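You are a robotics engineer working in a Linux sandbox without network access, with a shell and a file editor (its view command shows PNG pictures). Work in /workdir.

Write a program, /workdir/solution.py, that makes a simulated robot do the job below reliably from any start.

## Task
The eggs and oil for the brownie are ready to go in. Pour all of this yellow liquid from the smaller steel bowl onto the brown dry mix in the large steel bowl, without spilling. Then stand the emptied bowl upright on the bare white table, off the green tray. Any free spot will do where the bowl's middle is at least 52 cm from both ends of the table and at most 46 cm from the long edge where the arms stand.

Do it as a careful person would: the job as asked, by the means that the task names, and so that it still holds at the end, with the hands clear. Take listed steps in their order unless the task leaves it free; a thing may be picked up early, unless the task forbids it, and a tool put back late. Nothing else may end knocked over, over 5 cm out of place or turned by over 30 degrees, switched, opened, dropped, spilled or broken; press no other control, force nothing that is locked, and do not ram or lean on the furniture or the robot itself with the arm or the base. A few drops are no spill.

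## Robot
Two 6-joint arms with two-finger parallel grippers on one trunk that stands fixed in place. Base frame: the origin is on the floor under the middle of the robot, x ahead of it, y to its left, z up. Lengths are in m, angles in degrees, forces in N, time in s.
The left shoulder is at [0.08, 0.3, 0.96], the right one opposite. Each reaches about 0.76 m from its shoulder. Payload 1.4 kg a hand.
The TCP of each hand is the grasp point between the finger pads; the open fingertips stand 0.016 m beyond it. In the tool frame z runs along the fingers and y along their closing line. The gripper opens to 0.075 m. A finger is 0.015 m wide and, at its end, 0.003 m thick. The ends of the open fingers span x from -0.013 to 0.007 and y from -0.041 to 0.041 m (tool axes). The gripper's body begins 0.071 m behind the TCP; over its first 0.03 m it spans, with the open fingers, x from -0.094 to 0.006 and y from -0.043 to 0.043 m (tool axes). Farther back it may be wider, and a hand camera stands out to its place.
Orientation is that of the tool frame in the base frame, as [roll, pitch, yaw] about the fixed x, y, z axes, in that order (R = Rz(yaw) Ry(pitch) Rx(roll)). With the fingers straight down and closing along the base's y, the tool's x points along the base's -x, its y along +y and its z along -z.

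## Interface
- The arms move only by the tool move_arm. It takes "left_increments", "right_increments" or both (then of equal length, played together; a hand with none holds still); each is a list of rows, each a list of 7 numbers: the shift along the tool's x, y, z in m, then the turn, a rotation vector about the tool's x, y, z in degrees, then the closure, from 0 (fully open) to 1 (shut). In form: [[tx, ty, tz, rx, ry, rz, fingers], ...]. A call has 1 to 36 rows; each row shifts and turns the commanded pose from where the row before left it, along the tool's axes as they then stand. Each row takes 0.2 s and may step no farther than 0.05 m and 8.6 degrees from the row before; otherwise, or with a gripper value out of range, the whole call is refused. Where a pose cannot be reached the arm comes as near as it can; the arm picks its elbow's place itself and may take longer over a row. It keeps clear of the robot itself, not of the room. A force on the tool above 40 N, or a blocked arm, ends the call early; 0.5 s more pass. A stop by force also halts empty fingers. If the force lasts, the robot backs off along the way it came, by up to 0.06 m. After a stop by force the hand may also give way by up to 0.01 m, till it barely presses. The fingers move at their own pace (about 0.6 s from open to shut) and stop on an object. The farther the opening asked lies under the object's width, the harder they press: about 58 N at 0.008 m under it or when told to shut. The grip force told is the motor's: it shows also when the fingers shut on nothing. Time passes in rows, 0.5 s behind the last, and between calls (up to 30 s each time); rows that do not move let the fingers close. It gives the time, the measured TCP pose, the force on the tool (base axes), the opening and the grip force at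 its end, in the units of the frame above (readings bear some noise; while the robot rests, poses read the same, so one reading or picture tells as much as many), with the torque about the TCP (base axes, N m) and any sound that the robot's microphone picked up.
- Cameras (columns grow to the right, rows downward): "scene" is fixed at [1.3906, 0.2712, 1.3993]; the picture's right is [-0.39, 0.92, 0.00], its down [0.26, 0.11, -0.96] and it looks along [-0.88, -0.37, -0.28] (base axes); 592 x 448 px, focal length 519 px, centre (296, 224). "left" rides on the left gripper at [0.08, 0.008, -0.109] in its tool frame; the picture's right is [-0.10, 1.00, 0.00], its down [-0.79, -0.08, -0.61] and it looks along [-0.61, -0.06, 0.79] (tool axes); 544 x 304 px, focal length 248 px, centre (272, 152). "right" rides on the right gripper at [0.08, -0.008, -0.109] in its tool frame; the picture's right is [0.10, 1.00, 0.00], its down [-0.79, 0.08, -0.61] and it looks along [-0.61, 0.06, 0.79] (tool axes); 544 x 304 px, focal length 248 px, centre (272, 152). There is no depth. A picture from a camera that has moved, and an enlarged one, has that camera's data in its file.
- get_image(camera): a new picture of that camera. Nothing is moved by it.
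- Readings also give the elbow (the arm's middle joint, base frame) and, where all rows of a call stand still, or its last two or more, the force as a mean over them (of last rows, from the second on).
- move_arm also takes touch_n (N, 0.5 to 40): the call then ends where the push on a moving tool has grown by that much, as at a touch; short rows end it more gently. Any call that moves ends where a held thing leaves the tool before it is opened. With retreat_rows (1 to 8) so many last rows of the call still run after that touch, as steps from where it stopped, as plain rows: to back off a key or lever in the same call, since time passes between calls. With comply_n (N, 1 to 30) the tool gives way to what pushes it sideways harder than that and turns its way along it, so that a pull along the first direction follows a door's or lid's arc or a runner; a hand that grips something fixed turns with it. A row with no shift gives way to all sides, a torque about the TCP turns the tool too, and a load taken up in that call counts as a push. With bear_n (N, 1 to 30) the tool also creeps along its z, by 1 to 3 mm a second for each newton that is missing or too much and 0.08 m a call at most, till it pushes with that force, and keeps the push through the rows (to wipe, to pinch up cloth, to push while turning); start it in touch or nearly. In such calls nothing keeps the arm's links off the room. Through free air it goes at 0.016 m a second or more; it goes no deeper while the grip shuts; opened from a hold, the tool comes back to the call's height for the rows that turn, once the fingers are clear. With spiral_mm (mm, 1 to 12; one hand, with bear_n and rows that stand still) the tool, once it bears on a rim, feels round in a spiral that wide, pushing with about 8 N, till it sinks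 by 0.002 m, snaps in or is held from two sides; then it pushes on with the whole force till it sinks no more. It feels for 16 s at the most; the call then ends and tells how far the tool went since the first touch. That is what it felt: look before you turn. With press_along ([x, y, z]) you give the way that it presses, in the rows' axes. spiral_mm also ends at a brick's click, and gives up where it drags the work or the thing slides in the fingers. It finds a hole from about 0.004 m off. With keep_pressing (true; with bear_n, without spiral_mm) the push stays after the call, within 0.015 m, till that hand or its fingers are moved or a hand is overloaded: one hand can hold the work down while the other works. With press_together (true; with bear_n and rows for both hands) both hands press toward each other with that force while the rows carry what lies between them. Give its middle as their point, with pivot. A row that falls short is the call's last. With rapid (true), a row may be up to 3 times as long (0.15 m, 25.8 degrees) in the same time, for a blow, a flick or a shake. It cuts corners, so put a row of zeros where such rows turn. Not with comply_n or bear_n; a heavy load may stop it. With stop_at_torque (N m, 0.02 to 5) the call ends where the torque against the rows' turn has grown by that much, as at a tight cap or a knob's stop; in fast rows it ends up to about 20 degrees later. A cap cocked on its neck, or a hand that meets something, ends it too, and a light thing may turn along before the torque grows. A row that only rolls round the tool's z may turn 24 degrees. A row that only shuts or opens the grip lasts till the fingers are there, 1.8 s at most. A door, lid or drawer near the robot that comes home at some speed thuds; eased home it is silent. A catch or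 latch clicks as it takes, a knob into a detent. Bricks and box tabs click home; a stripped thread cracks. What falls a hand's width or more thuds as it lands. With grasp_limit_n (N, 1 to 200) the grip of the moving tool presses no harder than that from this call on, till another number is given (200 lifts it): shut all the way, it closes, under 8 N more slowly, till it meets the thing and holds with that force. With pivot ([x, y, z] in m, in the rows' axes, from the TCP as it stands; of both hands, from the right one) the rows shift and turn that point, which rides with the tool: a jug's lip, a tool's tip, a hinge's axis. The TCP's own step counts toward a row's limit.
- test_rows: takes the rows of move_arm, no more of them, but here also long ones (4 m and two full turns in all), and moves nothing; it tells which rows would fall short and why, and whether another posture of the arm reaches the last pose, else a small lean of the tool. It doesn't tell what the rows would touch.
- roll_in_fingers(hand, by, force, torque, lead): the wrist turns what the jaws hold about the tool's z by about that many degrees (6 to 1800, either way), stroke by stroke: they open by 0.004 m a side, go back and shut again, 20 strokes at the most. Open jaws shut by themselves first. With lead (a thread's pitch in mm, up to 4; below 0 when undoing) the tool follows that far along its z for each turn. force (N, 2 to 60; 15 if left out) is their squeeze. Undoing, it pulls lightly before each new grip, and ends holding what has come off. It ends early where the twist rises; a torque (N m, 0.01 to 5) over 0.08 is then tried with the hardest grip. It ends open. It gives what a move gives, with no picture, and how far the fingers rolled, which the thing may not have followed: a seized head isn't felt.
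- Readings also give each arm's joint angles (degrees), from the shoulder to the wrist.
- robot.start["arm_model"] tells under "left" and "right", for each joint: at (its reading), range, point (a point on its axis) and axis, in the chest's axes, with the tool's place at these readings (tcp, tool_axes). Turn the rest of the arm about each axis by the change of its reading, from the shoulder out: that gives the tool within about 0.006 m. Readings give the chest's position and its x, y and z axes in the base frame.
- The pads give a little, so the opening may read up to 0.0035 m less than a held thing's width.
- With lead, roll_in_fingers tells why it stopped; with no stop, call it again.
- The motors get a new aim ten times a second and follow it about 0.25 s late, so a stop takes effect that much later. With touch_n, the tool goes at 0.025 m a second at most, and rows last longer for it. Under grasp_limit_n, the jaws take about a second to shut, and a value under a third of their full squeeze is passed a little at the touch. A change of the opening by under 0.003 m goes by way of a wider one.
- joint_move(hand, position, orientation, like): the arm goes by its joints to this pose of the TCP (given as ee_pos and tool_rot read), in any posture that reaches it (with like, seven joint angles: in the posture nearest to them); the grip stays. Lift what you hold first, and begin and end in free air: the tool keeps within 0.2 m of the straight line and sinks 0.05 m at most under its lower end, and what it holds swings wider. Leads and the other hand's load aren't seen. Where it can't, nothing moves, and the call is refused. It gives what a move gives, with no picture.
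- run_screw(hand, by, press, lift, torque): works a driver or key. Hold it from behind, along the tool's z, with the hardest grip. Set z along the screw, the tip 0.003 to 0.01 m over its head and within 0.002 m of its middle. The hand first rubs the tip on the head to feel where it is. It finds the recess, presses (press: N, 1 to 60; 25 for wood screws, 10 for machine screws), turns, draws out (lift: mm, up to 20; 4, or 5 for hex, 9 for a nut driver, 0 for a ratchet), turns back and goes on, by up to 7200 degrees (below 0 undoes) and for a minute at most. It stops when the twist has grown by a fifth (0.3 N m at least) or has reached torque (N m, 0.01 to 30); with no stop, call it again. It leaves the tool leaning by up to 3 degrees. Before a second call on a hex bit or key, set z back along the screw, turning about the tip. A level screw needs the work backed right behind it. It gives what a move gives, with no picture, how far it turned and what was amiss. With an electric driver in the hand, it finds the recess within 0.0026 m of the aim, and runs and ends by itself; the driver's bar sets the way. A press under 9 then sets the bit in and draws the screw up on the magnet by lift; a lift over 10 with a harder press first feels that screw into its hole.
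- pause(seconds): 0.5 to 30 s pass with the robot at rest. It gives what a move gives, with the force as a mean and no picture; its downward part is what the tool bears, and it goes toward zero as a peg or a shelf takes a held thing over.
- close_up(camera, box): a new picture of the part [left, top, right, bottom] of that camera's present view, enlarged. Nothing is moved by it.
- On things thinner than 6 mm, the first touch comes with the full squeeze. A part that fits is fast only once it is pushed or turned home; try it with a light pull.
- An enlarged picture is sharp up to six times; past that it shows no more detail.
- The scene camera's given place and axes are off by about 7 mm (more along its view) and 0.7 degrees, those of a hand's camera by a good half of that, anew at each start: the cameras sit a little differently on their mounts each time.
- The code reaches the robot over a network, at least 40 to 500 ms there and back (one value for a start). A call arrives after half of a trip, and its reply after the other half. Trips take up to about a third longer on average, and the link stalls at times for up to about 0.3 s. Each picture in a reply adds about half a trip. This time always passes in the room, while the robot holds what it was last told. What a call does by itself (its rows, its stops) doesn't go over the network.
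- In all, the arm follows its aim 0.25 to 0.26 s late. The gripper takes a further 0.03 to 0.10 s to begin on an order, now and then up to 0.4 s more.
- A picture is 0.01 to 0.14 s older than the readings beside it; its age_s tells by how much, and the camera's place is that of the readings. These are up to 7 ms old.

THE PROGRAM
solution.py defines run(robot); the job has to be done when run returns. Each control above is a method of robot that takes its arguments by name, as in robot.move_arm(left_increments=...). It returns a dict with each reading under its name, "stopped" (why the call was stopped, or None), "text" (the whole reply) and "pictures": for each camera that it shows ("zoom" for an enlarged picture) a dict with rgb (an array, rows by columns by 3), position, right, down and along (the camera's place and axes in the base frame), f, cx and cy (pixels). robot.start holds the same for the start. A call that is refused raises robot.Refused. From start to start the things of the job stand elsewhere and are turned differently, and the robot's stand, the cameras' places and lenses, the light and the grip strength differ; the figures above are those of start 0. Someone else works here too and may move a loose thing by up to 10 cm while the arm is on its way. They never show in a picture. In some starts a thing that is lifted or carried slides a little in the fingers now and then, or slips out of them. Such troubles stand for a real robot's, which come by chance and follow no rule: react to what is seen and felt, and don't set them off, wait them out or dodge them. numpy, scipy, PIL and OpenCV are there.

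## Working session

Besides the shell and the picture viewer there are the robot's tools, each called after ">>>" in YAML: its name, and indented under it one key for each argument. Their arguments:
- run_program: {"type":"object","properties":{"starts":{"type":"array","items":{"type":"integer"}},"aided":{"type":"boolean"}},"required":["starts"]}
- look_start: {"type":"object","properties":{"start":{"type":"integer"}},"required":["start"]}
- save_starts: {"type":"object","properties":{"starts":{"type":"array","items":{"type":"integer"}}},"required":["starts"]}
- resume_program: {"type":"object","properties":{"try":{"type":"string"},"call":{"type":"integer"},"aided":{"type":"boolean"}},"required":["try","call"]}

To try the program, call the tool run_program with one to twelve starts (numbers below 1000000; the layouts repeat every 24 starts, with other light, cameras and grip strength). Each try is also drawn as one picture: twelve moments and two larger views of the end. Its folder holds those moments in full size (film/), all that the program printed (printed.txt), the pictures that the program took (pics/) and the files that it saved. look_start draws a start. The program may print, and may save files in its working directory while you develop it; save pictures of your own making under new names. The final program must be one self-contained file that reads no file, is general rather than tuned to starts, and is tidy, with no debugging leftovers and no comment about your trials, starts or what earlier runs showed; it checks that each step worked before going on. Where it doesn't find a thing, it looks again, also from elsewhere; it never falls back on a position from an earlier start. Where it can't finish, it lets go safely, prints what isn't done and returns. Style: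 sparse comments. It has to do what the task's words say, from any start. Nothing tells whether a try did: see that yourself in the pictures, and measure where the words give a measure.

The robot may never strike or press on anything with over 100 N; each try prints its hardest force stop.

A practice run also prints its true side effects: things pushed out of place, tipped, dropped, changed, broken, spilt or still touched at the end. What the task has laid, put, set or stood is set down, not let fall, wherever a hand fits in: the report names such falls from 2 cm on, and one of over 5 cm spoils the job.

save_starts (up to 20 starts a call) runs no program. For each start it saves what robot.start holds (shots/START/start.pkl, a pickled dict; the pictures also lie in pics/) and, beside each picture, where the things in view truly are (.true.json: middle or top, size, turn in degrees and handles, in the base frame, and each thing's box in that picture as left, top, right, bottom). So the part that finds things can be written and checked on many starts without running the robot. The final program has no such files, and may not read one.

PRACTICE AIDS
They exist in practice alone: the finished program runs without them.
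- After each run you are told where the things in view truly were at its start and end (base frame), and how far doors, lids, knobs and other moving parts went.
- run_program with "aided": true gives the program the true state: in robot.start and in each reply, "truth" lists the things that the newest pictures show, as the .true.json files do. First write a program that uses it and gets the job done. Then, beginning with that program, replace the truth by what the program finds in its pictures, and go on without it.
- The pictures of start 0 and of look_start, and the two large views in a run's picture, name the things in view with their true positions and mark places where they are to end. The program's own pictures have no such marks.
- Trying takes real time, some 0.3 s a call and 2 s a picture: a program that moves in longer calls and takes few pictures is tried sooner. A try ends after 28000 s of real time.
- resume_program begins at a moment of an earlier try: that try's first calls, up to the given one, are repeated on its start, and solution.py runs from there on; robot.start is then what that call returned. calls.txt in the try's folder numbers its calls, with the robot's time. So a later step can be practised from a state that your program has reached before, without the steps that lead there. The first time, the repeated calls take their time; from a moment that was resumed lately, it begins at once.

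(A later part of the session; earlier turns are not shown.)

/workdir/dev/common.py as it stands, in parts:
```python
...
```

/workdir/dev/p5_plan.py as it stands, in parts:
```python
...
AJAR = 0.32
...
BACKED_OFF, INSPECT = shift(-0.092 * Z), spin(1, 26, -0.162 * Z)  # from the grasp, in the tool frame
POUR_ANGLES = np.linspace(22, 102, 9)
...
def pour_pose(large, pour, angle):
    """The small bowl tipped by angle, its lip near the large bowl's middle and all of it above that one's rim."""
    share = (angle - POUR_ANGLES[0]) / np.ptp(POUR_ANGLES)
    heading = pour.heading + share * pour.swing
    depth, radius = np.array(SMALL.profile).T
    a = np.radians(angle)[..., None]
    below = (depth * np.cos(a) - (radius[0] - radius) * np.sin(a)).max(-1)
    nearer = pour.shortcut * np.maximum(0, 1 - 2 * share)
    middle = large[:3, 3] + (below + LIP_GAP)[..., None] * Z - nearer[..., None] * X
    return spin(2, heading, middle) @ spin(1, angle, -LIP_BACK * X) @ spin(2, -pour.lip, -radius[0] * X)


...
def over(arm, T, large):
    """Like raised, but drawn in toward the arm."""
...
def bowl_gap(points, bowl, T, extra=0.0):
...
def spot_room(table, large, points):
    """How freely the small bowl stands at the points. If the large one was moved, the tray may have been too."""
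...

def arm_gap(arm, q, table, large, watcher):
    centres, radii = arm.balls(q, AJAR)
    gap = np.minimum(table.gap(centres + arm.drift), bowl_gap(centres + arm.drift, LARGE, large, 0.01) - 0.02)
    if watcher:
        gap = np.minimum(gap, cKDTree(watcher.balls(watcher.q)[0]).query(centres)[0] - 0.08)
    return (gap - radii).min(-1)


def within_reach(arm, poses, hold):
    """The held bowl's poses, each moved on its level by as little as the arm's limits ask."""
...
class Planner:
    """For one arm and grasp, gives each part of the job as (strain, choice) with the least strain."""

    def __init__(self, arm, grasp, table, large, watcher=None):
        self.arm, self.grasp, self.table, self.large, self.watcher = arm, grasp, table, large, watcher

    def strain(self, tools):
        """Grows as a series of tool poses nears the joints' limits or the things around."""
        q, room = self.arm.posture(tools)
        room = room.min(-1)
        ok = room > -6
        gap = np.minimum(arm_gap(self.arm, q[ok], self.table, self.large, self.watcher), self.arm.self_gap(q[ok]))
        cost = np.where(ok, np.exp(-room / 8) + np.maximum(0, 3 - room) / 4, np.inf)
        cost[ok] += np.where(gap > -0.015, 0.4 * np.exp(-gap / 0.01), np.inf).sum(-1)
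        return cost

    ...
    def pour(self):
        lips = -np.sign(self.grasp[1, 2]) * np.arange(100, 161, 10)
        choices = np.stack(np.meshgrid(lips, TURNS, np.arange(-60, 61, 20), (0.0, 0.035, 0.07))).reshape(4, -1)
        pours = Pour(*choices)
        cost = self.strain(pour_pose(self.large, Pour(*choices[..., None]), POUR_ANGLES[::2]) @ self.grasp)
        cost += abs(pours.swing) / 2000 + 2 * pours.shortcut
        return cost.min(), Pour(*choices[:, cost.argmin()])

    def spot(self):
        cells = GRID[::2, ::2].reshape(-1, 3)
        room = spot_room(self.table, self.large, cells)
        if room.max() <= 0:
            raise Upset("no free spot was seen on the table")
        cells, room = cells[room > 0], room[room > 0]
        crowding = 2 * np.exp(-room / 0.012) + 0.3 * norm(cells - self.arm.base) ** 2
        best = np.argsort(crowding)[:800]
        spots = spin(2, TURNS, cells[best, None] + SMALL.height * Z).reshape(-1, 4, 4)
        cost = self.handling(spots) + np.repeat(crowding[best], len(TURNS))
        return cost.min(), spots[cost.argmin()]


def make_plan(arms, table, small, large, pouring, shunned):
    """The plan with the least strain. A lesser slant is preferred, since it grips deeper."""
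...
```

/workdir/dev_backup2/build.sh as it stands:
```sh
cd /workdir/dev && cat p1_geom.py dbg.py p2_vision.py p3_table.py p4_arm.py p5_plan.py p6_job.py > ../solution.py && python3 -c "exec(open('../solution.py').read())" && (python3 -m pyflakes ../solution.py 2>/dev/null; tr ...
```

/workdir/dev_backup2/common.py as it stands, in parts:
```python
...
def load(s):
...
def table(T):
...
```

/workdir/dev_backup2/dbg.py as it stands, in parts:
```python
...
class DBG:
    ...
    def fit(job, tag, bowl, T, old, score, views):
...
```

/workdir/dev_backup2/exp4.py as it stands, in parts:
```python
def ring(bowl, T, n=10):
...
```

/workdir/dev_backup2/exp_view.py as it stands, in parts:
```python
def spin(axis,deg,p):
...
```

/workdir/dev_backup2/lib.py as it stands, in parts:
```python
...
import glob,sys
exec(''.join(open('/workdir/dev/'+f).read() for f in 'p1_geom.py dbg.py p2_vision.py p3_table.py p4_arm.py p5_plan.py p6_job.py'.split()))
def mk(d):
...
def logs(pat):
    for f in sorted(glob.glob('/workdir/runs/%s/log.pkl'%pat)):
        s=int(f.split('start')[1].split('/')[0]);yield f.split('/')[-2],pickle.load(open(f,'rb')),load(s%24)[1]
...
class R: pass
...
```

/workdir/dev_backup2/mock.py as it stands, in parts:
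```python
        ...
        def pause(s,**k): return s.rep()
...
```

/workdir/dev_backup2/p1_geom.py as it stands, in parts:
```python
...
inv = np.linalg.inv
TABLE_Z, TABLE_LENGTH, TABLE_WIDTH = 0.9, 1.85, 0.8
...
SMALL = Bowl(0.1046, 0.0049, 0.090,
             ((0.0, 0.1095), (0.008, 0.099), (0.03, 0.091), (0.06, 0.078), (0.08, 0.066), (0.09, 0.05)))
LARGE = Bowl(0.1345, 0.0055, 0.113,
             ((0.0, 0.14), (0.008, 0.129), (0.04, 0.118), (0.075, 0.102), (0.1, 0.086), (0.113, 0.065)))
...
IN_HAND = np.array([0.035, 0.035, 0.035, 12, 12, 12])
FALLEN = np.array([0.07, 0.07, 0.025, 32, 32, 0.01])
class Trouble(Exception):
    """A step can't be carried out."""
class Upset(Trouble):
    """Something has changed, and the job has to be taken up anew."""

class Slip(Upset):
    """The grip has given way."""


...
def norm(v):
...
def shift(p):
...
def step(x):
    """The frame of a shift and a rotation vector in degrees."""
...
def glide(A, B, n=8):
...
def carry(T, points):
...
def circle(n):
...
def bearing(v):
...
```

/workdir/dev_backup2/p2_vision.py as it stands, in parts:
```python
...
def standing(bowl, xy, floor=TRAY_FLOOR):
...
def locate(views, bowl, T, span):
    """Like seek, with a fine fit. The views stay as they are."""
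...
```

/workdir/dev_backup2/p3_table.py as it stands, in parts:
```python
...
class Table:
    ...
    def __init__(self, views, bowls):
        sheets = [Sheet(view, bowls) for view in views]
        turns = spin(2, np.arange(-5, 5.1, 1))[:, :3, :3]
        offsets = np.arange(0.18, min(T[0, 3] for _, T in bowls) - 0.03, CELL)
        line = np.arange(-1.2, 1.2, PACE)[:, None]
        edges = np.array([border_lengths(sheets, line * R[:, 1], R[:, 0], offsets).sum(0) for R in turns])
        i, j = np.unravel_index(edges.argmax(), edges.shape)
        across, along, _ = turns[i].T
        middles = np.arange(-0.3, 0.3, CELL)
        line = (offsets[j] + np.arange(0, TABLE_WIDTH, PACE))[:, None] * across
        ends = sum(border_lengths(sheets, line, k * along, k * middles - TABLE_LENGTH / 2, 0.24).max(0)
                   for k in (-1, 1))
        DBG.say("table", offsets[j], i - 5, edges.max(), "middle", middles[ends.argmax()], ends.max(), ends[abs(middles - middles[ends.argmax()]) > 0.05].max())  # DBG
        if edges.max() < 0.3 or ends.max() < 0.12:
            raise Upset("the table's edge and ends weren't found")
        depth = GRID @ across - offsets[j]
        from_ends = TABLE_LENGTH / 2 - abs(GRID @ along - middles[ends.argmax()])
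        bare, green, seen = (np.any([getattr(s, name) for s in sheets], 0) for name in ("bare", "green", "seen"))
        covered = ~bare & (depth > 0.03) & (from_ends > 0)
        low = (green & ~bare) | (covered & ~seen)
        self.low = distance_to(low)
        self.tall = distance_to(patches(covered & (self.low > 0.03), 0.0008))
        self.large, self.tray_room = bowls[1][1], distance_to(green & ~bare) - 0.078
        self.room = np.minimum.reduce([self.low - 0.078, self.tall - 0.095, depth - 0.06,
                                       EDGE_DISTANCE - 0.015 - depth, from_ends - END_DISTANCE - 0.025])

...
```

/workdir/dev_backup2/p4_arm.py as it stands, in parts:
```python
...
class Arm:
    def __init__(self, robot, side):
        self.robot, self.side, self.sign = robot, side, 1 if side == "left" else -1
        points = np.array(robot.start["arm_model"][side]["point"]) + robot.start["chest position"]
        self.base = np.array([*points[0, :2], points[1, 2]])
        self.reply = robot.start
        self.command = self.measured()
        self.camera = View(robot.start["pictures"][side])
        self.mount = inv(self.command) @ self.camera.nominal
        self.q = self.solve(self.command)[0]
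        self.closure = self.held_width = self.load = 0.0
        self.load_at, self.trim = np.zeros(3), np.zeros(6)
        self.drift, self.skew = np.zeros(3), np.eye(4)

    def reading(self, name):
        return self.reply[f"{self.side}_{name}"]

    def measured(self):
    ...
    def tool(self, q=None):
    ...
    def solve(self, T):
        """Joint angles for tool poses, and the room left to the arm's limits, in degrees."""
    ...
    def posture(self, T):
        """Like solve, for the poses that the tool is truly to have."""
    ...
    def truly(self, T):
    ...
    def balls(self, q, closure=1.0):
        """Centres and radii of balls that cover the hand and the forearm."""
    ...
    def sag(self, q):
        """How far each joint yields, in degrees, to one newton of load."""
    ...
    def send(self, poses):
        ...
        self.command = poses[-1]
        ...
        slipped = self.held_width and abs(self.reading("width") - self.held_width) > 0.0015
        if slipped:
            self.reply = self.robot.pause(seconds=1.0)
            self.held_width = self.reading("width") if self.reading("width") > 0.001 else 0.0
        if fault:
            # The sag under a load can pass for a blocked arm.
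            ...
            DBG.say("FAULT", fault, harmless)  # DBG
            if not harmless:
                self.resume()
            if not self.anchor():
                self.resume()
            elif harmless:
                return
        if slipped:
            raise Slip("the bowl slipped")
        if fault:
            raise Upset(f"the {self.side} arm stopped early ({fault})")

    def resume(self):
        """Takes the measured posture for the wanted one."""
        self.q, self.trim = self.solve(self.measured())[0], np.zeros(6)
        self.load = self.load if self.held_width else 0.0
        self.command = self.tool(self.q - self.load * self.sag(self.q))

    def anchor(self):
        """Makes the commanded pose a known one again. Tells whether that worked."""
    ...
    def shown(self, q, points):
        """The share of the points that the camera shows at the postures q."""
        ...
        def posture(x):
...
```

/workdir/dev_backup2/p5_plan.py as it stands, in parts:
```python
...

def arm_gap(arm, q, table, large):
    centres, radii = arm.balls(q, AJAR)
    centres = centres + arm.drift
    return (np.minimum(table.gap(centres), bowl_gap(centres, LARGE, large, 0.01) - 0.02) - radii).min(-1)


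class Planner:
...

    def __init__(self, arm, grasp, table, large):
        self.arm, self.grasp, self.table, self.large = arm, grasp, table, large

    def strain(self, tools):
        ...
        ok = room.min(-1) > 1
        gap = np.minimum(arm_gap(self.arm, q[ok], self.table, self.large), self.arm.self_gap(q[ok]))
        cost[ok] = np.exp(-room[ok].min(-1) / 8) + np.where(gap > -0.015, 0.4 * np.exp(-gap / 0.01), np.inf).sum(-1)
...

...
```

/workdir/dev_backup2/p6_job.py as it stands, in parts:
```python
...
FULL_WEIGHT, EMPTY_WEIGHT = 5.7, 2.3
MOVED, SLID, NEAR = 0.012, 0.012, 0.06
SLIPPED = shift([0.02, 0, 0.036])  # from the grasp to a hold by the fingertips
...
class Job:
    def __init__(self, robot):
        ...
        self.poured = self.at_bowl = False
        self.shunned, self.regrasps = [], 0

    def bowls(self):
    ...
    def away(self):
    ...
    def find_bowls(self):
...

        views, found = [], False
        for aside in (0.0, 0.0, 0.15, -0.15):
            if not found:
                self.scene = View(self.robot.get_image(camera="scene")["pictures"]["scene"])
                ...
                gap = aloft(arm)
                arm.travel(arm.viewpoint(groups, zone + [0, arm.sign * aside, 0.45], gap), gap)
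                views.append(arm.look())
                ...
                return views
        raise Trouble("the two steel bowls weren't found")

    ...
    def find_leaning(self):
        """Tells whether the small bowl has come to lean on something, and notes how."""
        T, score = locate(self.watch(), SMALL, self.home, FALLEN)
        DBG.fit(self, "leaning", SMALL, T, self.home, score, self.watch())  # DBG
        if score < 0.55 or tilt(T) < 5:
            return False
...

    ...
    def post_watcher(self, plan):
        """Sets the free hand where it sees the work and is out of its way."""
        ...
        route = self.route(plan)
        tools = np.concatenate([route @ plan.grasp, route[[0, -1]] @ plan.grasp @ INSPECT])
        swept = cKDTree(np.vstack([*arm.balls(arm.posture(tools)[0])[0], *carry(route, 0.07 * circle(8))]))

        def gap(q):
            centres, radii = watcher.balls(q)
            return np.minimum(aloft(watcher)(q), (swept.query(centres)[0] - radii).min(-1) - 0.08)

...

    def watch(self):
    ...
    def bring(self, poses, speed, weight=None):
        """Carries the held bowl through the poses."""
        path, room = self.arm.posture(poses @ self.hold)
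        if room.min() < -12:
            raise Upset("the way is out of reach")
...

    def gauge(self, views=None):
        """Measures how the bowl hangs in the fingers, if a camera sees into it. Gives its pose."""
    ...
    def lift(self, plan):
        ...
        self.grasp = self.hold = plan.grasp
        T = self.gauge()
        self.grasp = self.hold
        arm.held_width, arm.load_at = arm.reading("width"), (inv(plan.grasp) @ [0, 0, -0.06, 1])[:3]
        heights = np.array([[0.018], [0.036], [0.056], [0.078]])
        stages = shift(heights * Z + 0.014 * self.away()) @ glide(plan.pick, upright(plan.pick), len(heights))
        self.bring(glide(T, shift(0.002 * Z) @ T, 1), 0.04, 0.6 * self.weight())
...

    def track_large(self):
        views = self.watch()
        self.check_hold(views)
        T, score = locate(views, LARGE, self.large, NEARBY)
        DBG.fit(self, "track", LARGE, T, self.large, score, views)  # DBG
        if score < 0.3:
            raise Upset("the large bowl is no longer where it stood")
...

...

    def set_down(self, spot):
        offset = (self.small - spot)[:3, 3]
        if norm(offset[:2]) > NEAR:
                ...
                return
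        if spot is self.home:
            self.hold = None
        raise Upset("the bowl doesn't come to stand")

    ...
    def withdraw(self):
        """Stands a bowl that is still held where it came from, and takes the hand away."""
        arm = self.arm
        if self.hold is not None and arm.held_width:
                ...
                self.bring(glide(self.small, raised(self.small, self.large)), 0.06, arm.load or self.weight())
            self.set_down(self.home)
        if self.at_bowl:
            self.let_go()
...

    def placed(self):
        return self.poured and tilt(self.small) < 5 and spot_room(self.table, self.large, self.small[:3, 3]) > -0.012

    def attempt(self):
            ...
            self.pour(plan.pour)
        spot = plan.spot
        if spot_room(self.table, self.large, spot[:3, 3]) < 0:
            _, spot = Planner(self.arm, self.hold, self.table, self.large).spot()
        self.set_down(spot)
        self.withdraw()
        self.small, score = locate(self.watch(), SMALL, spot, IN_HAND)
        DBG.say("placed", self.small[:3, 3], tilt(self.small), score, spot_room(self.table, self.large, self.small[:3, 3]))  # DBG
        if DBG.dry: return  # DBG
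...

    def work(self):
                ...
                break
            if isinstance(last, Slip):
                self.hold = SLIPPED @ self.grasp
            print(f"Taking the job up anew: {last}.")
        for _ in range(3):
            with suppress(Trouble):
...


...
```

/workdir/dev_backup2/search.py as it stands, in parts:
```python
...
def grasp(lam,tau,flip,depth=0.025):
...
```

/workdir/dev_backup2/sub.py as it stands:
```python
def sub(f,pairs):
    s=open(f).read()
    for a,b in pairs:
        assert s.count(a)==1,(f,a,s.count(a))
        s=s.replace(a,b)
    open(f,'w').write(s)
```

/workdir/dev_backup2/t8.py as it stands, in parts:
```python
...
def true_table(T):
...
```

```bash
cd /workdir/dev; cat > e2.py <<'E'
from sub import sub
sub('p5_plan.py',[
('''    nearer = pour.shortcut * np.maximum(0, 1 - 2 * share)
''','''    nearer = pour.shortcut * np.maximum(0, 1 - 1.3 * share)
'''),
('''(0.0, 0.035, 0.07))).reshape(4, -1)''','''np.arange(4) * 0.025)).reshape(4, -1)'''),
('''abs(pours.swing) / 2000 + 2 * pours.shortcut''','''abs(pours.swing) / 2000 + 40 * pours.shortcut ** 2'''),
])
E
python3 e2.py
cat > t15.py <<'E'
from lib import *
import t8
rng=np.random.default_rng(1);DBG.say=lambda *a:None
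for s in range(24):
    r=R();r.start,T=load(s);tb=t8.true_table(T);tb.__class__=Table
    S,L=[standing(b,T[n+' mixing bowl']['centre']) for b,n in((SMALL,'small'),(LARGE,'large'))]
    arms=[Arm(r,'right'),Arm(r,'left')];t0=time.time();p=make_plan(arms,tb,S,L,True,[]);t0=time.time()-t0;a=p.arm
    out=[]
    for k in range(30):
        a.drift=rng.normal(size=3)*.007*(k>0);a.skew=step(np.r_[0,0,0,rng.normal(size=3)*2*(k>0)])
        hold=p.grasp@step(rng.normal(size=6)*([.004]*3+[2.5]*3)*(k>0));hold=spin(2,bearing(p.grasp[:3,3])-bearing(hold[:3,3]))@hold
        tip=pour_pose(L,p.pour,POUR_ANGLES)
        segs=[np.r_[[p.pick,shift(.078*Z)@p.pick],[over(a,p.pick,L)]],glide(over(a,p.pick,L),tip[0]),tip[1:],glide(tip[0],over(a,p.spot,L)),np.array([shift(.05*Z)@p.spot,p.spot])]
        o=[]
        for g in segs:
            N=within_reach(a,g,hold);o+=[norm((N-g)[:,:3,3]).max()*1000,a.posture(N@hold)[1].min()]
        N=within_reach(a,tip[2:],hold)@spin(2,p.pour.lip);o.append(norm((N@[.1095,0,0,1])[:,:2]-L[:2,3]).max()*1000)
        out.append(o)
    out=np.array(out)
    print(s,a.side[0],'%.1f'%t0,round(np.degrees(np.arcsin(p.grasp[1,2]))),np.array(p.pour),'nominal room',out[0,1:10:2].round(),'max nudge',out[:,0:10:2].max(0).round(),'min room',out[:,1:10:2].min(0).round(),'lip',out[:,10].max().round())
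E
python3 t15.py | tr -s ' '
```

```text
0 r 0.6 42 [-130. 110. 20. 0.025] nominal room [45. 19. 18. 33. 37.] max nudge [0. 0. 4. 0. 0.] min room [36. 2. 2. 17. 31.] lip 30.0
1 r 1.5 42 [-130. 100. 20. 0.025] nominal room [46. 25. 23. 8. 24.] max nudge [ 0. 0. 4. 34. 0.] min room [34. 3. 2. 2. 4.] lip 34.0
2 r 0.8 42 [-120. 120. 20. 0.05] nominal room [44. 20. 21. 34. 38.] max nudge [0. 0. 0. 0. 0.] min room [35. 7. 9. 21. 29.] lip 30.0
3 r 0.8 42 [-130. 110. 40. 0.] nominal room [38. 28. 27. 10. 25.] max nudge [ 0. 0. 0. 29. 0.] min room [31. 7. 3. 2. 6.] lip 30.0
4 r 0.9 42 [-130. 110. 20. 0.025] nominal room [44. 23. 21. 36. 37.] max nudge [0. 0. 0. 0. 0.] min room [32. 5. 2. 19. 26.] lip 30.0
5 r 1.1 42 [-120. 110. 20. 0.05] nominal room [46. 19. 19. 34. 42.] max nudge [0. 8. 7. 0. 0.] min room [30. 2. 2. 12. 35.] lip 37.0
6 r 1.6 42 [-130. 100. 20. 0.025] nominal room [45. 30. 27. 19. 37.] max nudge [ 0. 0. 0. 17. 0.] min room [35. 13. 13. 2. 11.] lip 30.0
7 l 1.0 42 [-140. 70. 20. 0.] nominal room [40. 35. 35. 13. 29.] max nudge [0. 0. 0. 0. 0.] min room [30. 25. 23. 5. 20.] lip 30.0
8 r 0.9 42 [-130. 110. 20. 0.025] nominal room [44. 24. 22. 35. 36.] max nudge [0. 0. 0. 0. 0.] min room [35. 8. 6. 22. 30.] lip 30.0
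9 r 1.2 42 [-120. 110. 20. 0.075] nominal room [40. 19. 19. 33. 42.] max nudge [0. 1. 0. 0. 0.] min room [27. 2. 3. 16. 33.] lip 47.0
10 r 1.1 42 [-130. 130. 20. 0.] nominal room [30. 32. 32. 19. 36.] max nudge [0. 0. 0. 0. 0.] min room [20. 14. 17. 4. 20.] lip 30.0
11 r 1.2 42 [-130. 90. 20. 0.025] nominal room [42. 22. 19. 17. 34.] max nudge [0. 0. 1. 5. 0.] min room [33. 5. 2. 2. 17.] lip 35.0
12 r 0.8 42 [-130. 110. 20. 0.025] nominal room [45. 26. 25. 38. 43.] max nudge [0. 0. 0. 0. 0.] min room [39. 14. 12. 25. 34.] lip 30.0
13 r 1.0 42 [-130. 110. 20. 0.025] nominal room [44. 22. 21. 35. 44.] max nudge [0. 0. 4. 0. 0.] min room [35. 3. 2. 16. 36.] lip 32.0
14 r 1.8 42 [-120. 110. 20. 0.075] nominal room [39. 19. 19. 33. 42.] max nudge [0. 0. 0. 0. 0.] min room [30. 7. 8. 22. 35.] lip 47.0
15 r 1.1 42 [-130. 100. 20. 0.025] nominal room [45. 31. 28. 15. 32.] max nudge [ 0. 0. 0. 13. 0.] min room [31. 15. 12. 2. 12.] lip 30.0
16 r 1.0 42 [-130. 100. 20. 0.025] nominal room [46. 22. 20. 6. 22.] max nudge [ 0. 0. 9. 25. 0.] min room [33. 3. 2. 2. 9.] lip 41.0
17 l 0.9 42 [-130. 60. 40. 0.] nominal room [19. 21. 28. 7. 21.] max nudge [ 0. 0. 0. 32. 0.] min room [ 5. 7. 11. 2. 6.] lip 30.0
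18 r 0.9 42 [-120. 110. 20. 0.075] nominal room [37. 7. 7. 23. 36.] max nudge [ 0. 23. 23. 0. 0.] min room [26. 2. 2. 9. 26.] lip 64.0
19 r 0.7 42 [-130. 100. 20. 0.025] nominal room [46. 23. 21. 9. 25.] max nudge [ 0. 2. 13. 17. 0.] min room [31. 2. 2. 2. 9.] lip 43.0
20 r 0.8 42 [-130. 110. 20. 0.] nominal room [42. 22. 22. 35. 37.] max nudge [0. 0. 0. 0. 0.] min room [32. 6. 4. 20. 33.] lip 30.0
21 r 0.6 42 [-120. 110. 20. 0.05] nominal room [45. 15. 16. 29. 44.] max nudge [0. 0. 0. 0. 0.] min room [39. 9. 9. 23. 37.] lip 34.0
22 r 1.2 42 [-130. 100. 20. 0.] nominal room [41. 27. 27. 23. 41.] max nudge [0. 0. 0. 0. 0.] min room [34. 14. 12. 11. 30.] lip 30.0
23 r 0.6 42 [-130. 100. 20. 0.025] nominal room [46. 25. 23. 38. 42.] max nudge [0. 0. 0. 0. 0.] min room [33. 8. 3. 21. 33.] lip 30.0
```

```bash
cd /workdir/dev; cat > e3.py <<'E'
from sub import sub
sub('p5_plan.py',[
('''def arm_gap(arm, q, table, large, watcher):
    centres, radii = arm.balls(q, AJAR)
    gap = np.minimum(table.gap(centres + arm.drift), bowl_gap(centres + arm.drift, LARGE, large, 0.01) - 0.02)
    if watcher:
        gap = np.minimum(gap, cKDTree(watcher.balls(watcher.q)[0]).query(centres)[0] - 0.08)
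    return (gap - radii).min(-1)
''','''def arm_gap(arm, q, table, large):
    centres, radii = arm.balls(q, AJAR)
    centres = centres + arm.drift
    return (np.minimum(table.gap(centres), bowl_gap(centres, LARGE, large, 0.01) - 0.02) - radii).min(-1)
'''),
('''    def __init__(self, arm, grasp, table, large, watcher=None):
        self.arm, self.grasp, self.table, self.large, self.watcher = arm, grasp, table, large, watcher
''','''    def __init__(self, arm, grasp, table, large):
        self.arm, self.grasp, self.table, self.large = arm, grasp, table, large
'''),
('self.table, self.large, self.watcher), self.arm.self_gap','self.table, self.large), self.arm.self_gap'),
])
sub('p6_job.py',[
('''        tools = np.concatenate([route @ plan.grasp, route[[0, -1]] @ plan.grasp @ INSPECT])
''','''        tools = np.concatenate([route @ plan.grasp, route[[0, -1]] @ plan.grasp @ INSPECT])
'''),
('''(swept.query(centres)[0] - radii).min(-1) - 0.08)''','''(swept.query(centres)[0] - radii).min(-1) - ARMS_APART)'''),
('''MOVED, SLID, NEAR = 0.012, 0.012, 0.06''','''MOVED, SLID, NEAR, ARMS_APART = 0.012, 0.012, 0.06, 0.13'''),
])
E
python3 e3.py
cat > t16.py <<'E'
from lib import *
import lib,t8,sys
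lib.ARMS_APART=float(sys.argv[1])
rng=np.random.default_rng(1);DBG.say=lambda *a:None
class Stop(Exception): pass
for s in map(int,sys.argv[2:]):
    r=R();r.start,T=load(s);tb=t8.true_table(T);tb.__class__=Table
    S,L=[standing(b,T[n+' mixing bowl']['centre']) for b,n in((SMALL,'small'),(LARGE,'large'))]
    j=Job(r);p=make_plan(j.arms,tb,S,L,True,[]);a=p.arm;j.small,j.large=S,L
    j.arm,j.watcher=sorted(j.arms,key=lambda x:x is not a);w=j.watcher
    def tr(q,gap): w.q=q;raise Stop
    w.travel=tr
    try: j.post_watcher(p)
    except Stop: pass
    route=j.route(p);sh=[w.shown(w.q,g) for g in (ring(LARGE,L),ring(SMALL,p.pick),ring(SMALL,p.spot),ring(SMALL,route[::2]).reshape(-1,3))]
    cb,rb=w.balls(w.q);out=[];a.load_at=(inv(p.grasp)@[0,0,-.06,1])[:3]
    for k in range(20):
        a.drift=rng.normal(size=3)*.007*(k>0);a.skew=step(np.r_[0,0,0,rng.normal(size=3)*2*(k>0)])
        hold=p.grasp@step(rng.normal(size=6)*([.004]*3+[2.5]*3)*(k>0));hold=spin(2,bearing(p.grasp[:3,3])-bearing(hold[:3,3]))@hold
        tip=pour_pose(L,p.pour,POUR_ANGLES);ov=within_reach(a,over(a,p.spot,L)[None],hold)[0]
        o=[];surf=np.vstack([r_*circle(36)-d*Z for d,r_ in SMALL.profile]);bg=[]
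        for g,ld in((glide(over(a,p.pick,L),tip[0]),5.7),(tip,4.5),(glide(tip[0],over(a,p.spot,L)),2.3),(np.r_[glide(ov,shift(.05*Z)@p.spot),[p.spot]],2.3)):
            N=within_reach(a,g,hold);q=a.posture(N@hold)[0];q=np.r_[q,q-ld*a.sag(q)];c,rr=a.balls(q)
            o.append((norm(c[:,:,None]-cb)-rr[:,None]-rb).min());bg.append(cKDTree(ring(LARGE,L,120)).query(carry(N,surf).reshape(-1,3))[0].min())
        out.append(o+[min(bg)])
    print(s,a.side[0],(w.tool()@w.mount)[:3,3].round(2),np.round(sh,2),'gaps',np.min(out,0))
E
for m in 0.08 0.13; do echo $m; python3 t16.py $m 0 1 3 6 7 10 11 15 16 17 18 19 22| tr -s ' '; done
```

```text
0.08
0 r [0.23 0.23 1.37] [0.88 1. 0.95 0.82] gaps [0.204 0.069 0.223 0.337 0.039]
1 r [0.23 0.26 1.4 ] [0.85 1. 1. 0.9 ] gaps [0.271 0.125 0.023 0.025 0.036]
3 r [0.25 0.25 1.38] [0.78 1. 1. 0.88] gaps [0.209 0.098 0.241 0.392 0.039]
6 r [0.26 0.23 1.42] [0.84 1. 1. 0.89] gaps [0.268 0.122 0.005 0.009 0.034]
7 l [ 0.23 -0.22 1.42] [1. 0.76 1. 0.92] gaps [0.109 0.183 0.012 0.023 0.038]
10 r [0.32 0.36 1.44] [0.7 1. 1. 0.94] gaps [0.291 0.166 0.323 0.471 0.039]
11 r [0.27 0.19 1.43] [0.87 1. 1. 0.91] gaps [0.236 0.119 0.018 0.024 0.039]
15 r [0.25 0.23 1.42] [0.84 1. 1. 0.9 ] gaps [0.279 0.125 0.02 0.026 0.039]
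16 r [0.23 0.27 1.41] [0.85 1. 1. 0.89] gaps [0.267 0.121 0.022 0.026 0.034]
17 l [ 0.24 -0.23 1.42] [1. 0.81 1. 0.91] gaps [0.131 0.221 0.01 0.016 0.039]
18 r [0.21 0.21 1.36] [0.9 1. 0.86 0.84] gaps [0.212 0.13 0.231 0.318 0.039]
19 r [0.23 0.27 1.41] [0.85 1. 1. 0.89] gaps [0.278 0.117 0.029 0.032 0.032]
22 r [0.24 0.19 1.43] [0.83 1. 1. 0.9 ] gaps [0.273 0.135 0.015 0.015 0.039]
0.13
0 r [0.24 0.23 1.39] [0.86 1. 0.91 0.83] gaps [0.202 0.071 0.219 0.345 0.039]
1 r [0.21 0.3 1.41] [0.84 0.99 1. 0.91] gaps [0.318 0.171 0.072 0.075 0.036]
3 r [0.25 0.26 1.37] [0.79 1. 1. 0.89] gaps [0.218 0.107 0.251 0.399 0.039]
6 r [0.22 0.28 1.41] [0.85 1. 1. 0.89] gaps [0.32 0.171 0.058 0.06 0.034]
7 l [ 0.19 -0.27 1.44] [0.8 0.96 0.96 0.9 ] gaps [0.16 0.227 0.069 0.074 0.038]
10 r [0.26 0.35 1.46] [0.7 1. 1. 0.94] gaps [0.293 0.17 0.325 0.459 0.039]
11 r [0.23 0.23 1.42] [0.86 1. 1. 0.92] gaps [0.282 0.164 0.062 0.067 0.039]
15 r [0.21 0.27 1.41] [0.85 1. 1. 0.9 ] gaps [0.332 0.173 0.073 0.076 0.039]
16 r [0.22 0.33 1.41] [0.83 0.98 0.99 0.91] gaps [0.314 0.171 0.072 0.074 0.034]
17 l [ 0.2 -0.28 1.44] [0.79 0.99 1. 0.92] gaps [0.185 0.273 0.064 0.069 0.039]
18 r [0.21 0.3 1.37] [1. 1. 0.83 0.86] gaps [0.291 0.208 0.305 0.396 0.039]
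19 r [0.22 0.33 1.4 ] [0.82 0.97 0.98 0.91] gaps [0.328 0.166 0.076 0.08 0.032]
22 r [0.23 0.25 1.42] [0.85 1. 1. 0.89] gaps [0.327 0.182 0.062 0.067 0.039]
```

```bash
cd /workdir/dev; cat > e4.py <<'E'
from sub import sub
sub('p1_geom.py',[
('''class Slip(Upset):''','''class Unseen(Upset):
    """A thing wasn't found from where the hands looked."""


class Slip(Upset):'''),
])
sub('p3_table.py',[('raise Upset("the table','raise Unseen("the table')])
sub('p5_plan.py',[('raise Upset("no free spot','raise Unseen("no free spot')])
sub('p4_arm.py',[
('''        self.drift, self.skew = np.zeros(3), np.eye(4)

''','''        self.drift, self.skew = np.zeros(3), np.eye(4)
        self.anchored = True

'''),
('''        if slipped:
            self.reply = self.robot.pause(seconds=1.0)
            self.held_width''','''        if slipped:
            if self.reading("width") > self.held_width:
                self.reply = self.robot.pause(seconds=1.0)
            self.held_width'''),
('''            if not harmless:
                self.resume()
            if not self.anchor():
                self.resume()
            elif harmless:
                return
        if slipped:
            raise Slip("the bowl slipped")
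        if fault:
            raise Upset(f"the {self.side} arm stopped early ({fault})")

    def resume(self):
        """Takes the measured posture for the wanted one."""
        self.q, self.trim = self.solve(self.measured())[0], np.zeros(6)
        self.load = self.load if self.held_width else 0.0
        self.command = self.tool(self.q - self.load * self.sag(self.q))
''','''            if harmless and self.anchor():
                return
            self.resume(0.0 if slipped else self.load)
        if slipped:
            raise Slip("the bowl slipped")
        if fault:
            raise Upset(f"the {self.side} arm stopped early ({fault})")
        self.anchored = self.anchored or self.anchor()

    def resume(self, load):
        """Takes the measured posture for the wanted one."""
        self.q, self.trim, self.load = self.solve(self.measured())[0], np.zeros(6), load
        self.command = self.tool(self.q - load * self.sag(self.q))
        self.anchored = self.anchor()
'''),
])
sub('p6_job.py',[
('''MOVED, SLID, NEAR, ARMS_APART = 0.012, 0.012, 0.06, 0.13
''','''MOVED, SLID, NEAR, ARMS_APART = 0.012, 0.012, 0.06, 0.135
VANTAGES = np.array([[0, 0, 0.45], [0, 0.15, 0.5], [0, -0.15, 0.4], [0, 0, 0.55]])
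'''),
('''        self.shunned, self.regrasps = [], 0
''','''        self.shunned, self.regrasps, self.misses = [], 0, 0
'''),
('''        views, found = [], False
        for aside in (0.0, 0.0, 0.15, -0.15):
''','''        views, found, vantage = [], False, VANTAGES[self.misses % len(VANTAGES)]
        for _ in range(3):
'''),
('''zone + [0, arm.sign * aside, 0.45], gap)''','''zone + vantage * [1, arm.sign, 1], gap)'''),
('''raise Trouble("the two steel bowls''','''raise Unseen("the two steel bowls'''),
('''        T, score = locate(self.watch(), SMALL, self.home, FALLEN)
        DBG.fit(self, "leaning", SMALL, T, self.home, score, self.watch())  # DBG
''','''        views = self.watch()
        T, score = max((locate(views, SMALL, standing(SMALL, place[:2, 3]), FALLEN)
                        for place in (self.home, self.small)), key=lambda found: found[1])
        DBG.fit(self, "leaning", SMALL, T, self.home, score, views)  # DBG
'''),
('''        path, room = self.arm.posture(poses @ self.hold)
''','''        poses = within_reach(self.arm, poses, self.hold)
        path, room = self.arm.posture(poses @ self.hold)
'''),
('''    def set_down(self, spot):
        offset''','''    def hover(self, spot):
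        offset'''),
('''            self.gauge()
        for _ in range(3):
            self.bring(glide(self.small, shift(0.004 * Z) @ spot), 0.04)''','''            self.gauge()

    def set_down(self, spot):
        for _ in range(3):
            self.bring(glide(self.small, shift(0.004 * Z) @ spot), 0.04)'''),
('''        if spot is self.home:
            self.hold = None
''',''),
('''        """Stands a bowl that is still held where it came from, and takes the hand away."""
''','''        """Stands a bowl that is still held at its home, and takes the hand away."""
'''),
('''            self.set_down(self.home)
''','''            self.hover(self.home)
            with suppress(Upset):
                self.set_down(self.home)
'''),
('''    def placed(self):''','''    def note_slip(self):
        """Fingers that shut on the flange alone lever the bowl over, so near the table they must open at once."""
        tool = self.arm.truly(self.arm.measured())
        self.small = standing(SMALL, (tool @ inv(self.grasp))[:2, 3])
        self.hold = None if self.arm.held_width < 0.008 and tool[2, 3] < TABLE_Z + 0.21 else SLIPPED @ self.grasp

    def placed(self):'''),
('''        spot = plan.spot
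        if spot_room(self.table, self.large, spot[:3, 3]) < 0:
            _, spot = Planner(self.arm, self.hold, self.table, self.large).spot()
        self.set_down(spot)
        self.withdraw()
        self.small, score = locate(self.watch(), SMALL, spot, IN_HAND)
''','''        free = spot_room(self.table, self.large, plan.spot[:3, 3]) > 0
        self.home = plan.spot if free else Planner(self.arm, self.hold, self.table, self.large).spot()[1]
        self.hover(self.home)
        self.set_down(self.home)
        self.withdraw()
        self.small, score = locate(self.watch(), SMALL, self.home, IN_HAND)
'''),
('''            if isinstance(last, Slip):
                self.hold = SLIPPED @ self.grasp
''','''            if isinstance(last, Slip):
                self.note_slip()
            self.misses += isinstance(last, Unseen)
'''),
])
E
python3 e4.py; bash build.sh; python3 mock.py; cat mkresume.py; cat b2.py; sed -n 255,268p ../runs/020_start90/calls.txt | cut -c1-120
```

```text
layout 0 {} moves 45 held 28 True [ 0.406 -0.356  0.99 ]
Taking the job up anew: the bowl slipped.
Taking the job up anew: the bowl slipped.
layout 17 {3: 0.003, 12: 0.0} moves 91 held 41 True [ 0.454 -0.228  0.99 ]
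Taking the job up anew: the right arm stopped early (force 45).
layout 16 {9: 'blocked', 14: 'force 45', 55: 0.003} moves 85 held 53 True [0.398 0.244 0.99 ]
# usage: mkresume.py RUN CALL body.py  -> ../solution.py with the job's state at that call embedded
from lib import *
import base64
name,log,T=next(logs(sys.argv[1]));n=int(sys.argv[2])
st={}
for e in log:
    if e['n']<=n:
        if e['kind']=='move': st[e['side']]={k:e[k] for k in('q','cmd','load','load_at','trim')};st['side']=e['side']
        if e['kind']=='survey': st['scene']=e['scene']['pose'];st['small']=e['small'];st['large']=e['large']
        if e['kind']=='draw' and e['tag']=='inspect': st['insp']=(e['views'][0]['nominal'],e['views'][0]['pose']);st['home']=e['bowls'][0][1]
        if e['kind']=='draw' and e['tag']=='refresh': st['eye']=e['views'][0]['pose']
S=dict(log[0]['start']);S.pop('truth',0);S['pictures']={k:dict(v,rgb=np.zeros((2,2,3),'u1')) for k,v in S['pictures'].items()};st['start']=S
src=''.join(open(f).read() for f in 'p1_geom.py dbg.py p2_vision.py p3_table.py p4_arm.py p5_plan.py p6_job.py'.split())
src+='''
import base64
ST=pickle.loads(base64.b64decode(%r))
def run(robot):
    robot=DBG.wrap(robot);now=robot.start;robot.start=ST['start'];DBG.log[0]['start']=ST['start']
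    job=Job(robot)
    for a in job.arms:
        s=ST[a.side];a.q,a.command,a.load,a.load_at,a.trim=s['q'],s['cmd'],s['load'],s['load_at'],s['trim'];a.closure=1.0;a.reply=now
    job.arm,job.watcher=sorted(job.arms,key=lambda a:a.side!=ST['side'])
    job.scene=View(dict(ST['start']['pictures']['scene'],rgb=np.zeros((448,592,3))),ST['scene']);job.eye=ST['eye'];job.large=ST['large'];job.small=job.home=ST['home']
    v=copy(job.scene);v.nominal,v.pose=ST['insp'];job.arm.calibrate(v)
    DBG.guard(lambda:body(robot,job,job.arm))();DBG.save()
'''%base64.b64encode(pickle.dumps(st))+open(sys.argv[3]).read()
open('../solution.py','w').write(src)
def body(robot,job,arm):
    job.grasp=job.hold=g=grasp_pose(42)
    DBG.move=lambda *a:None
    def show():
        t=DBG.truth['small mixing bowl'];l=DBG.truth['large mixing bowl'];M=arm.measured()
        print(DBG.n,arm.reply['clock'],t['centre'],t['tilt'],t['yaw'],'in tool',((inv(M)@[*t['centre'],1])[:3]*1000).round(),'L',l['centre'],l['tilt'],'F',arm.reading('force'),arm.reading('moment'),'w',arm.reading('width'),arm.reading('finger_force'),'lag',round(1000*norm((M-arm.command)[:3,3])),arm.reply['stopped'])
    job.watch();show()
    old=arm.send
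    def send(poses):
        for p in poses:
            old(p[None]);show()
    arm.send=send
    rise = np.array([[0.008], [0.016], [0.03]])
    poses = shift(rise * Z + np.minimum(0.7 * rise, 0.014) * job.away()) @ job.small
    job.bring(poses, 0.04, 5.7*np.ones(3))
    job.gauge()
    job.bring(glide(job.small, raised(job.small, job.large)), 0.07)
    job.gauge()
255 457.1 s get_image
256 457.6 s close_up
257 462.2 s move_arm
258 463.7 s move_arm
259 464.0 s get_image
260 464.5 s close_up
261 467.8 s move_arm
262 468.1 s get_image
263 468.6 s close_up
264 471.6 s move_arm
265 474.2 s move_arm
266 476.0 s pause
267 476.3 s get_image
268 476.8 s close_up
```

```bash
cd /workdir/dev; cat show.py; python3 show.py 020_start90 3 237:1 247:1 247:0 263:1 268:1 272:1; cat > ends.py <<'E'
# end pictures of a batch, cropped round the tray
import sys,glob,cv2,numpy as np
from common import mont
ims=[]
for d in sorted(glob.glob('/workdir/runs/%s'%sys.argv[1]),key=lambda d:int(d.split('start')[1])):
    if len(sys.argv)>2 and d.split('start')[1] not in sys.argv[2:]: continue
    im=cv2.imread(sorted(glob.glob(d+'/film/*.png'))[-1]);b,g,r=[im[...,k].astype(float) for k in range(3)]
    m=(g>1.05*r)&(g>1.8*b)&(g>60);ys,xs=np.nonzero(m);cx,cy=int(np.median(xs)),int(np.median(ys))-25
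    h,w=im.shape[:2];W,H=int(w*.62),int(w*.62*.55);x=np.clip(cx-W//2,0,w-W);y=np.clip(cy-H//2,0,h-H)
    c=cv2.resize(im[y:y+H,x:x+W],(480,264),interpolation=cv2.INTER_CUBIC);cv2.putText(c,d.split('start')[1],(5,20),0,.7,(0,0,255),2);ims.append(c)
while len(ims)%3: ims.append(0*ims[0])
cv2.imwrite('/tmp/ends.png',np.vstack([np.hstack(ims[k:k+3]) for k in range(0,len(ims),3)]))
E
python3 ends.py '020*'
```

```text
from lib import *
# show.py run ncols n[:k] ...
for name,log,T in logs(sys.argv[1]):
    ims=[]
    for a in sys.argv[3:]:
        n,*k=a.split(':')
        for e in log:
            if e['kind']=='draw' and e['n']==int(n):
                for j,d in enumerate(e['views']):
                    if k and j!=int(k[0]): continue
                    im=drawn(mk(d),[(SMALL if s else LARGE,P) for s,P in e['bowls']])
                    ims.append(cv2.resize(im,None,fx=304/im.shape[0],fy=304/im.shape[0],interpolation=cv2.INTER_AREA))
    mont(ims,int(sys.argv[2]),'/tmp/a.png')
```

View /tmp/a.png

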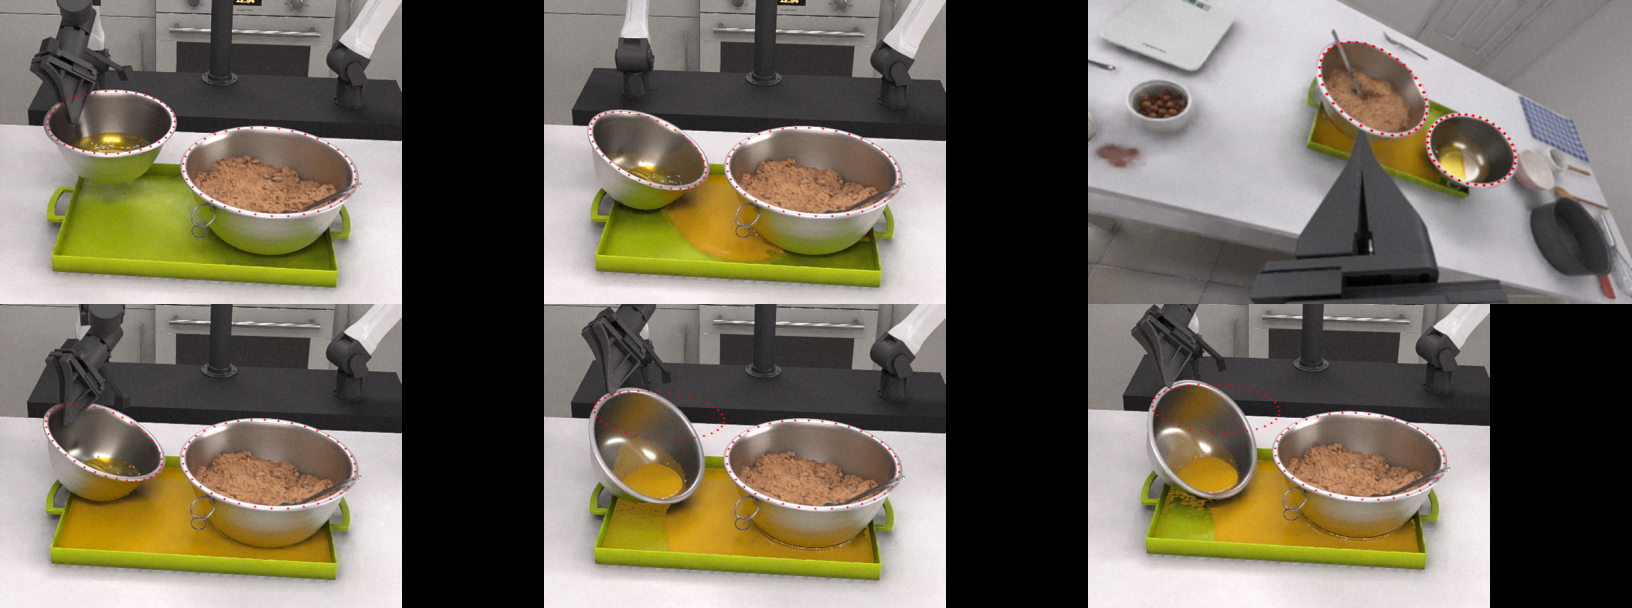

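View /tmp/ends.png

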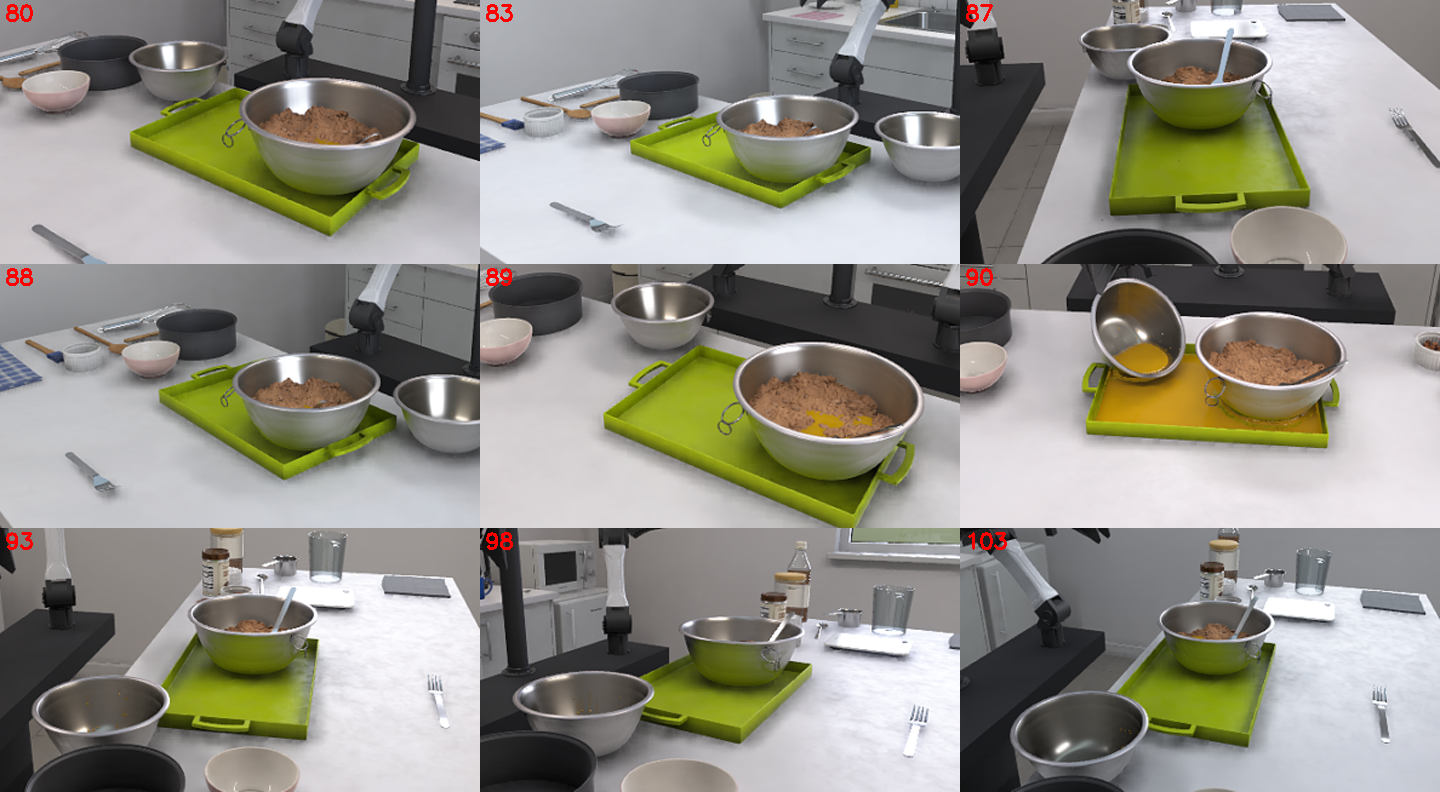

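```bash
cd /workdir/dev; sed -e 's/over(a,p.pick,L)/raised(p.pick,L)/g' t15.py > t15b.py; python3 t15b.py | tr -s ' ' | sed 's/\[[^]]*\] nominal/nominal/'
```

```text
0 r 0.9 42 nominal room [46. 19. 18. 33. 37.] max nudge [0. 0. 4. 0. 0.] min room [37. 2. 2. 17. 31.] lip 30.0
1 r 1.8 42 nominal room [46. 25. 23. 8. 24.] max nudge [ 0. 0. 4. 34. 0.] min room [28. 3. 2. 2. 4.] lip 34.0
2 r 1.0 42 nominal room [45. 20. 21. 34. 38.] max nudge [0. 0. 0. 0. 0.] min room [35. 7. 9. 21. 29.] lip 30.0
3 r 1.0 42 nominal room [38. 28. 27. 10. 25.] max nudge [ 0. 0. 0. 29. 0.] min room [31. 7. 3. 2. 6.] lip 30.0
4 r 0.7 42 nominal room [46. 23. 21. 36. 37.] max nudge [0. 0. 0. 0. 0.] min room [33. 5. 2. 19. 26.] lip 30.0
5 r 1.8 42 nominal room [46. 19. 19. 34. 42.] max nudge [0. 8. 7. 0. 0.] min room [28. 2. 2. 12. 35.] lip 37.0
6 r 1.1 42 nominal room [46. 30. 27. 19. 37.] max nudge [ 0. 0. 0. 17. 0.] min room [31. 13. 13. 2. 11.] lip 30.0
7 l 0.7 42 nominal room [27. 29. 35. 13. 29.] max nudge [0. 0. 0. 0. 0.] min room [17. 19. 23. 5. 20.] lip 30.0
8 r 1.1 42 nominal room [46. 24. 22. 35. 36.] max nudge [0. 0. 0. 0. 0.] min room [36. 8. 6. 22. 30.] lip 30.0
9 r 1.1 42 nominal room [26. 19. 19. 33. 42.] max nudge [0. 1. 0. 0. 0.] min room [13. 2. 3. 16. 33.] lip 47.0
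10 r 1.0 42 nominal room [30. 32. 32. 19. 36.] max nudge [0. 0. 0. 0. 0.] min room [20. 14. 17. 4. 20.] lip 30.0
11 r 1.4 42 nominal room [41. 22. 19. 17. 34.] max nudge [0. 0. 1. 5. 0.] min room [22. 5. 2. 2. 17.] lip 35.0
12 r 0.9 42 nominal room [46. 26. 25. 38. 43.] max nudge [0. 0. 0. 0. 0.] min room [39. 14. 12. 25. 34.] lip 30.0
13 r 1.1 42 nominal room [46. 22. 21. 35. 44.] max nudge [0. 0. 4. 0. 0.] min room [35. 3. 2. 16. 36.] lip 32.0
14 r 1.4 42 nominal room [26. 19. 19. 33. 42.] max nudge [0. 0. 0. 0. 0.] min room [16. 7. 8. 22. 35.] lip 47.0
15 r 1.6 42 nominal room [45. 31. 28. 15. 32.] max nudge [ 0. 0. 0. 13. 0.] min room [26. 15. 12. 2. 12.] lip 30.0
16 r 1.5 42 nominal room [46. 22. 20. 6. 22.] max nudge [ 0. 0. 9. 25. 0.] min room [30. 3. 2. 2. 9.] lip 41.0
17 l 1.3 42 nominal room [ 5. 9. 28. 7. 21.] max nudge [32. 20. 0. 32. 0.] min room [ 2. 2. 11. 2. 6.] lip 30.0
18 r 1.1 42 nominal room [24. 7. 7. 23. 36.] max nudge [ 0. 23. 23. 0. 0.] min room [12. 2. 2. 9. 26.] lip 64.0
19 r 0.9 42 nominal room [46. 23. 21. 9. 25.] max nudge [ 0. 2. 13. 17. 0.] min room [26. 2. 2. 2. 9.] lip 43.0
20 r 1.2 42 nominal room [42. 22. 22. 35. 37.] max nudge [0. 0. 0. 0. 0.] min room [33. 6. 4. 20. 33.] lip 30.0
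21 r 0.8 42 nominal room [32. 15. 16. 29. 44.] max nudge [0. 0. 0. 0. 0.] min room [26. 9. 9. 23. 37.] lip 34.0
22 r 1.4 42 nominal room [42. 27. 27. 23. 41.] max nudge [0. 0. 0. 0. 0.] min room [34. 14. 12. 11. 30.] lip 30.0
23 r 0.7 42 nominal room [46. 25. 23. 38. 42.] max nudge [0. 0. 0. 0. 0.] min room [30. 8. 3. 21. 33.] lip 30.0
```

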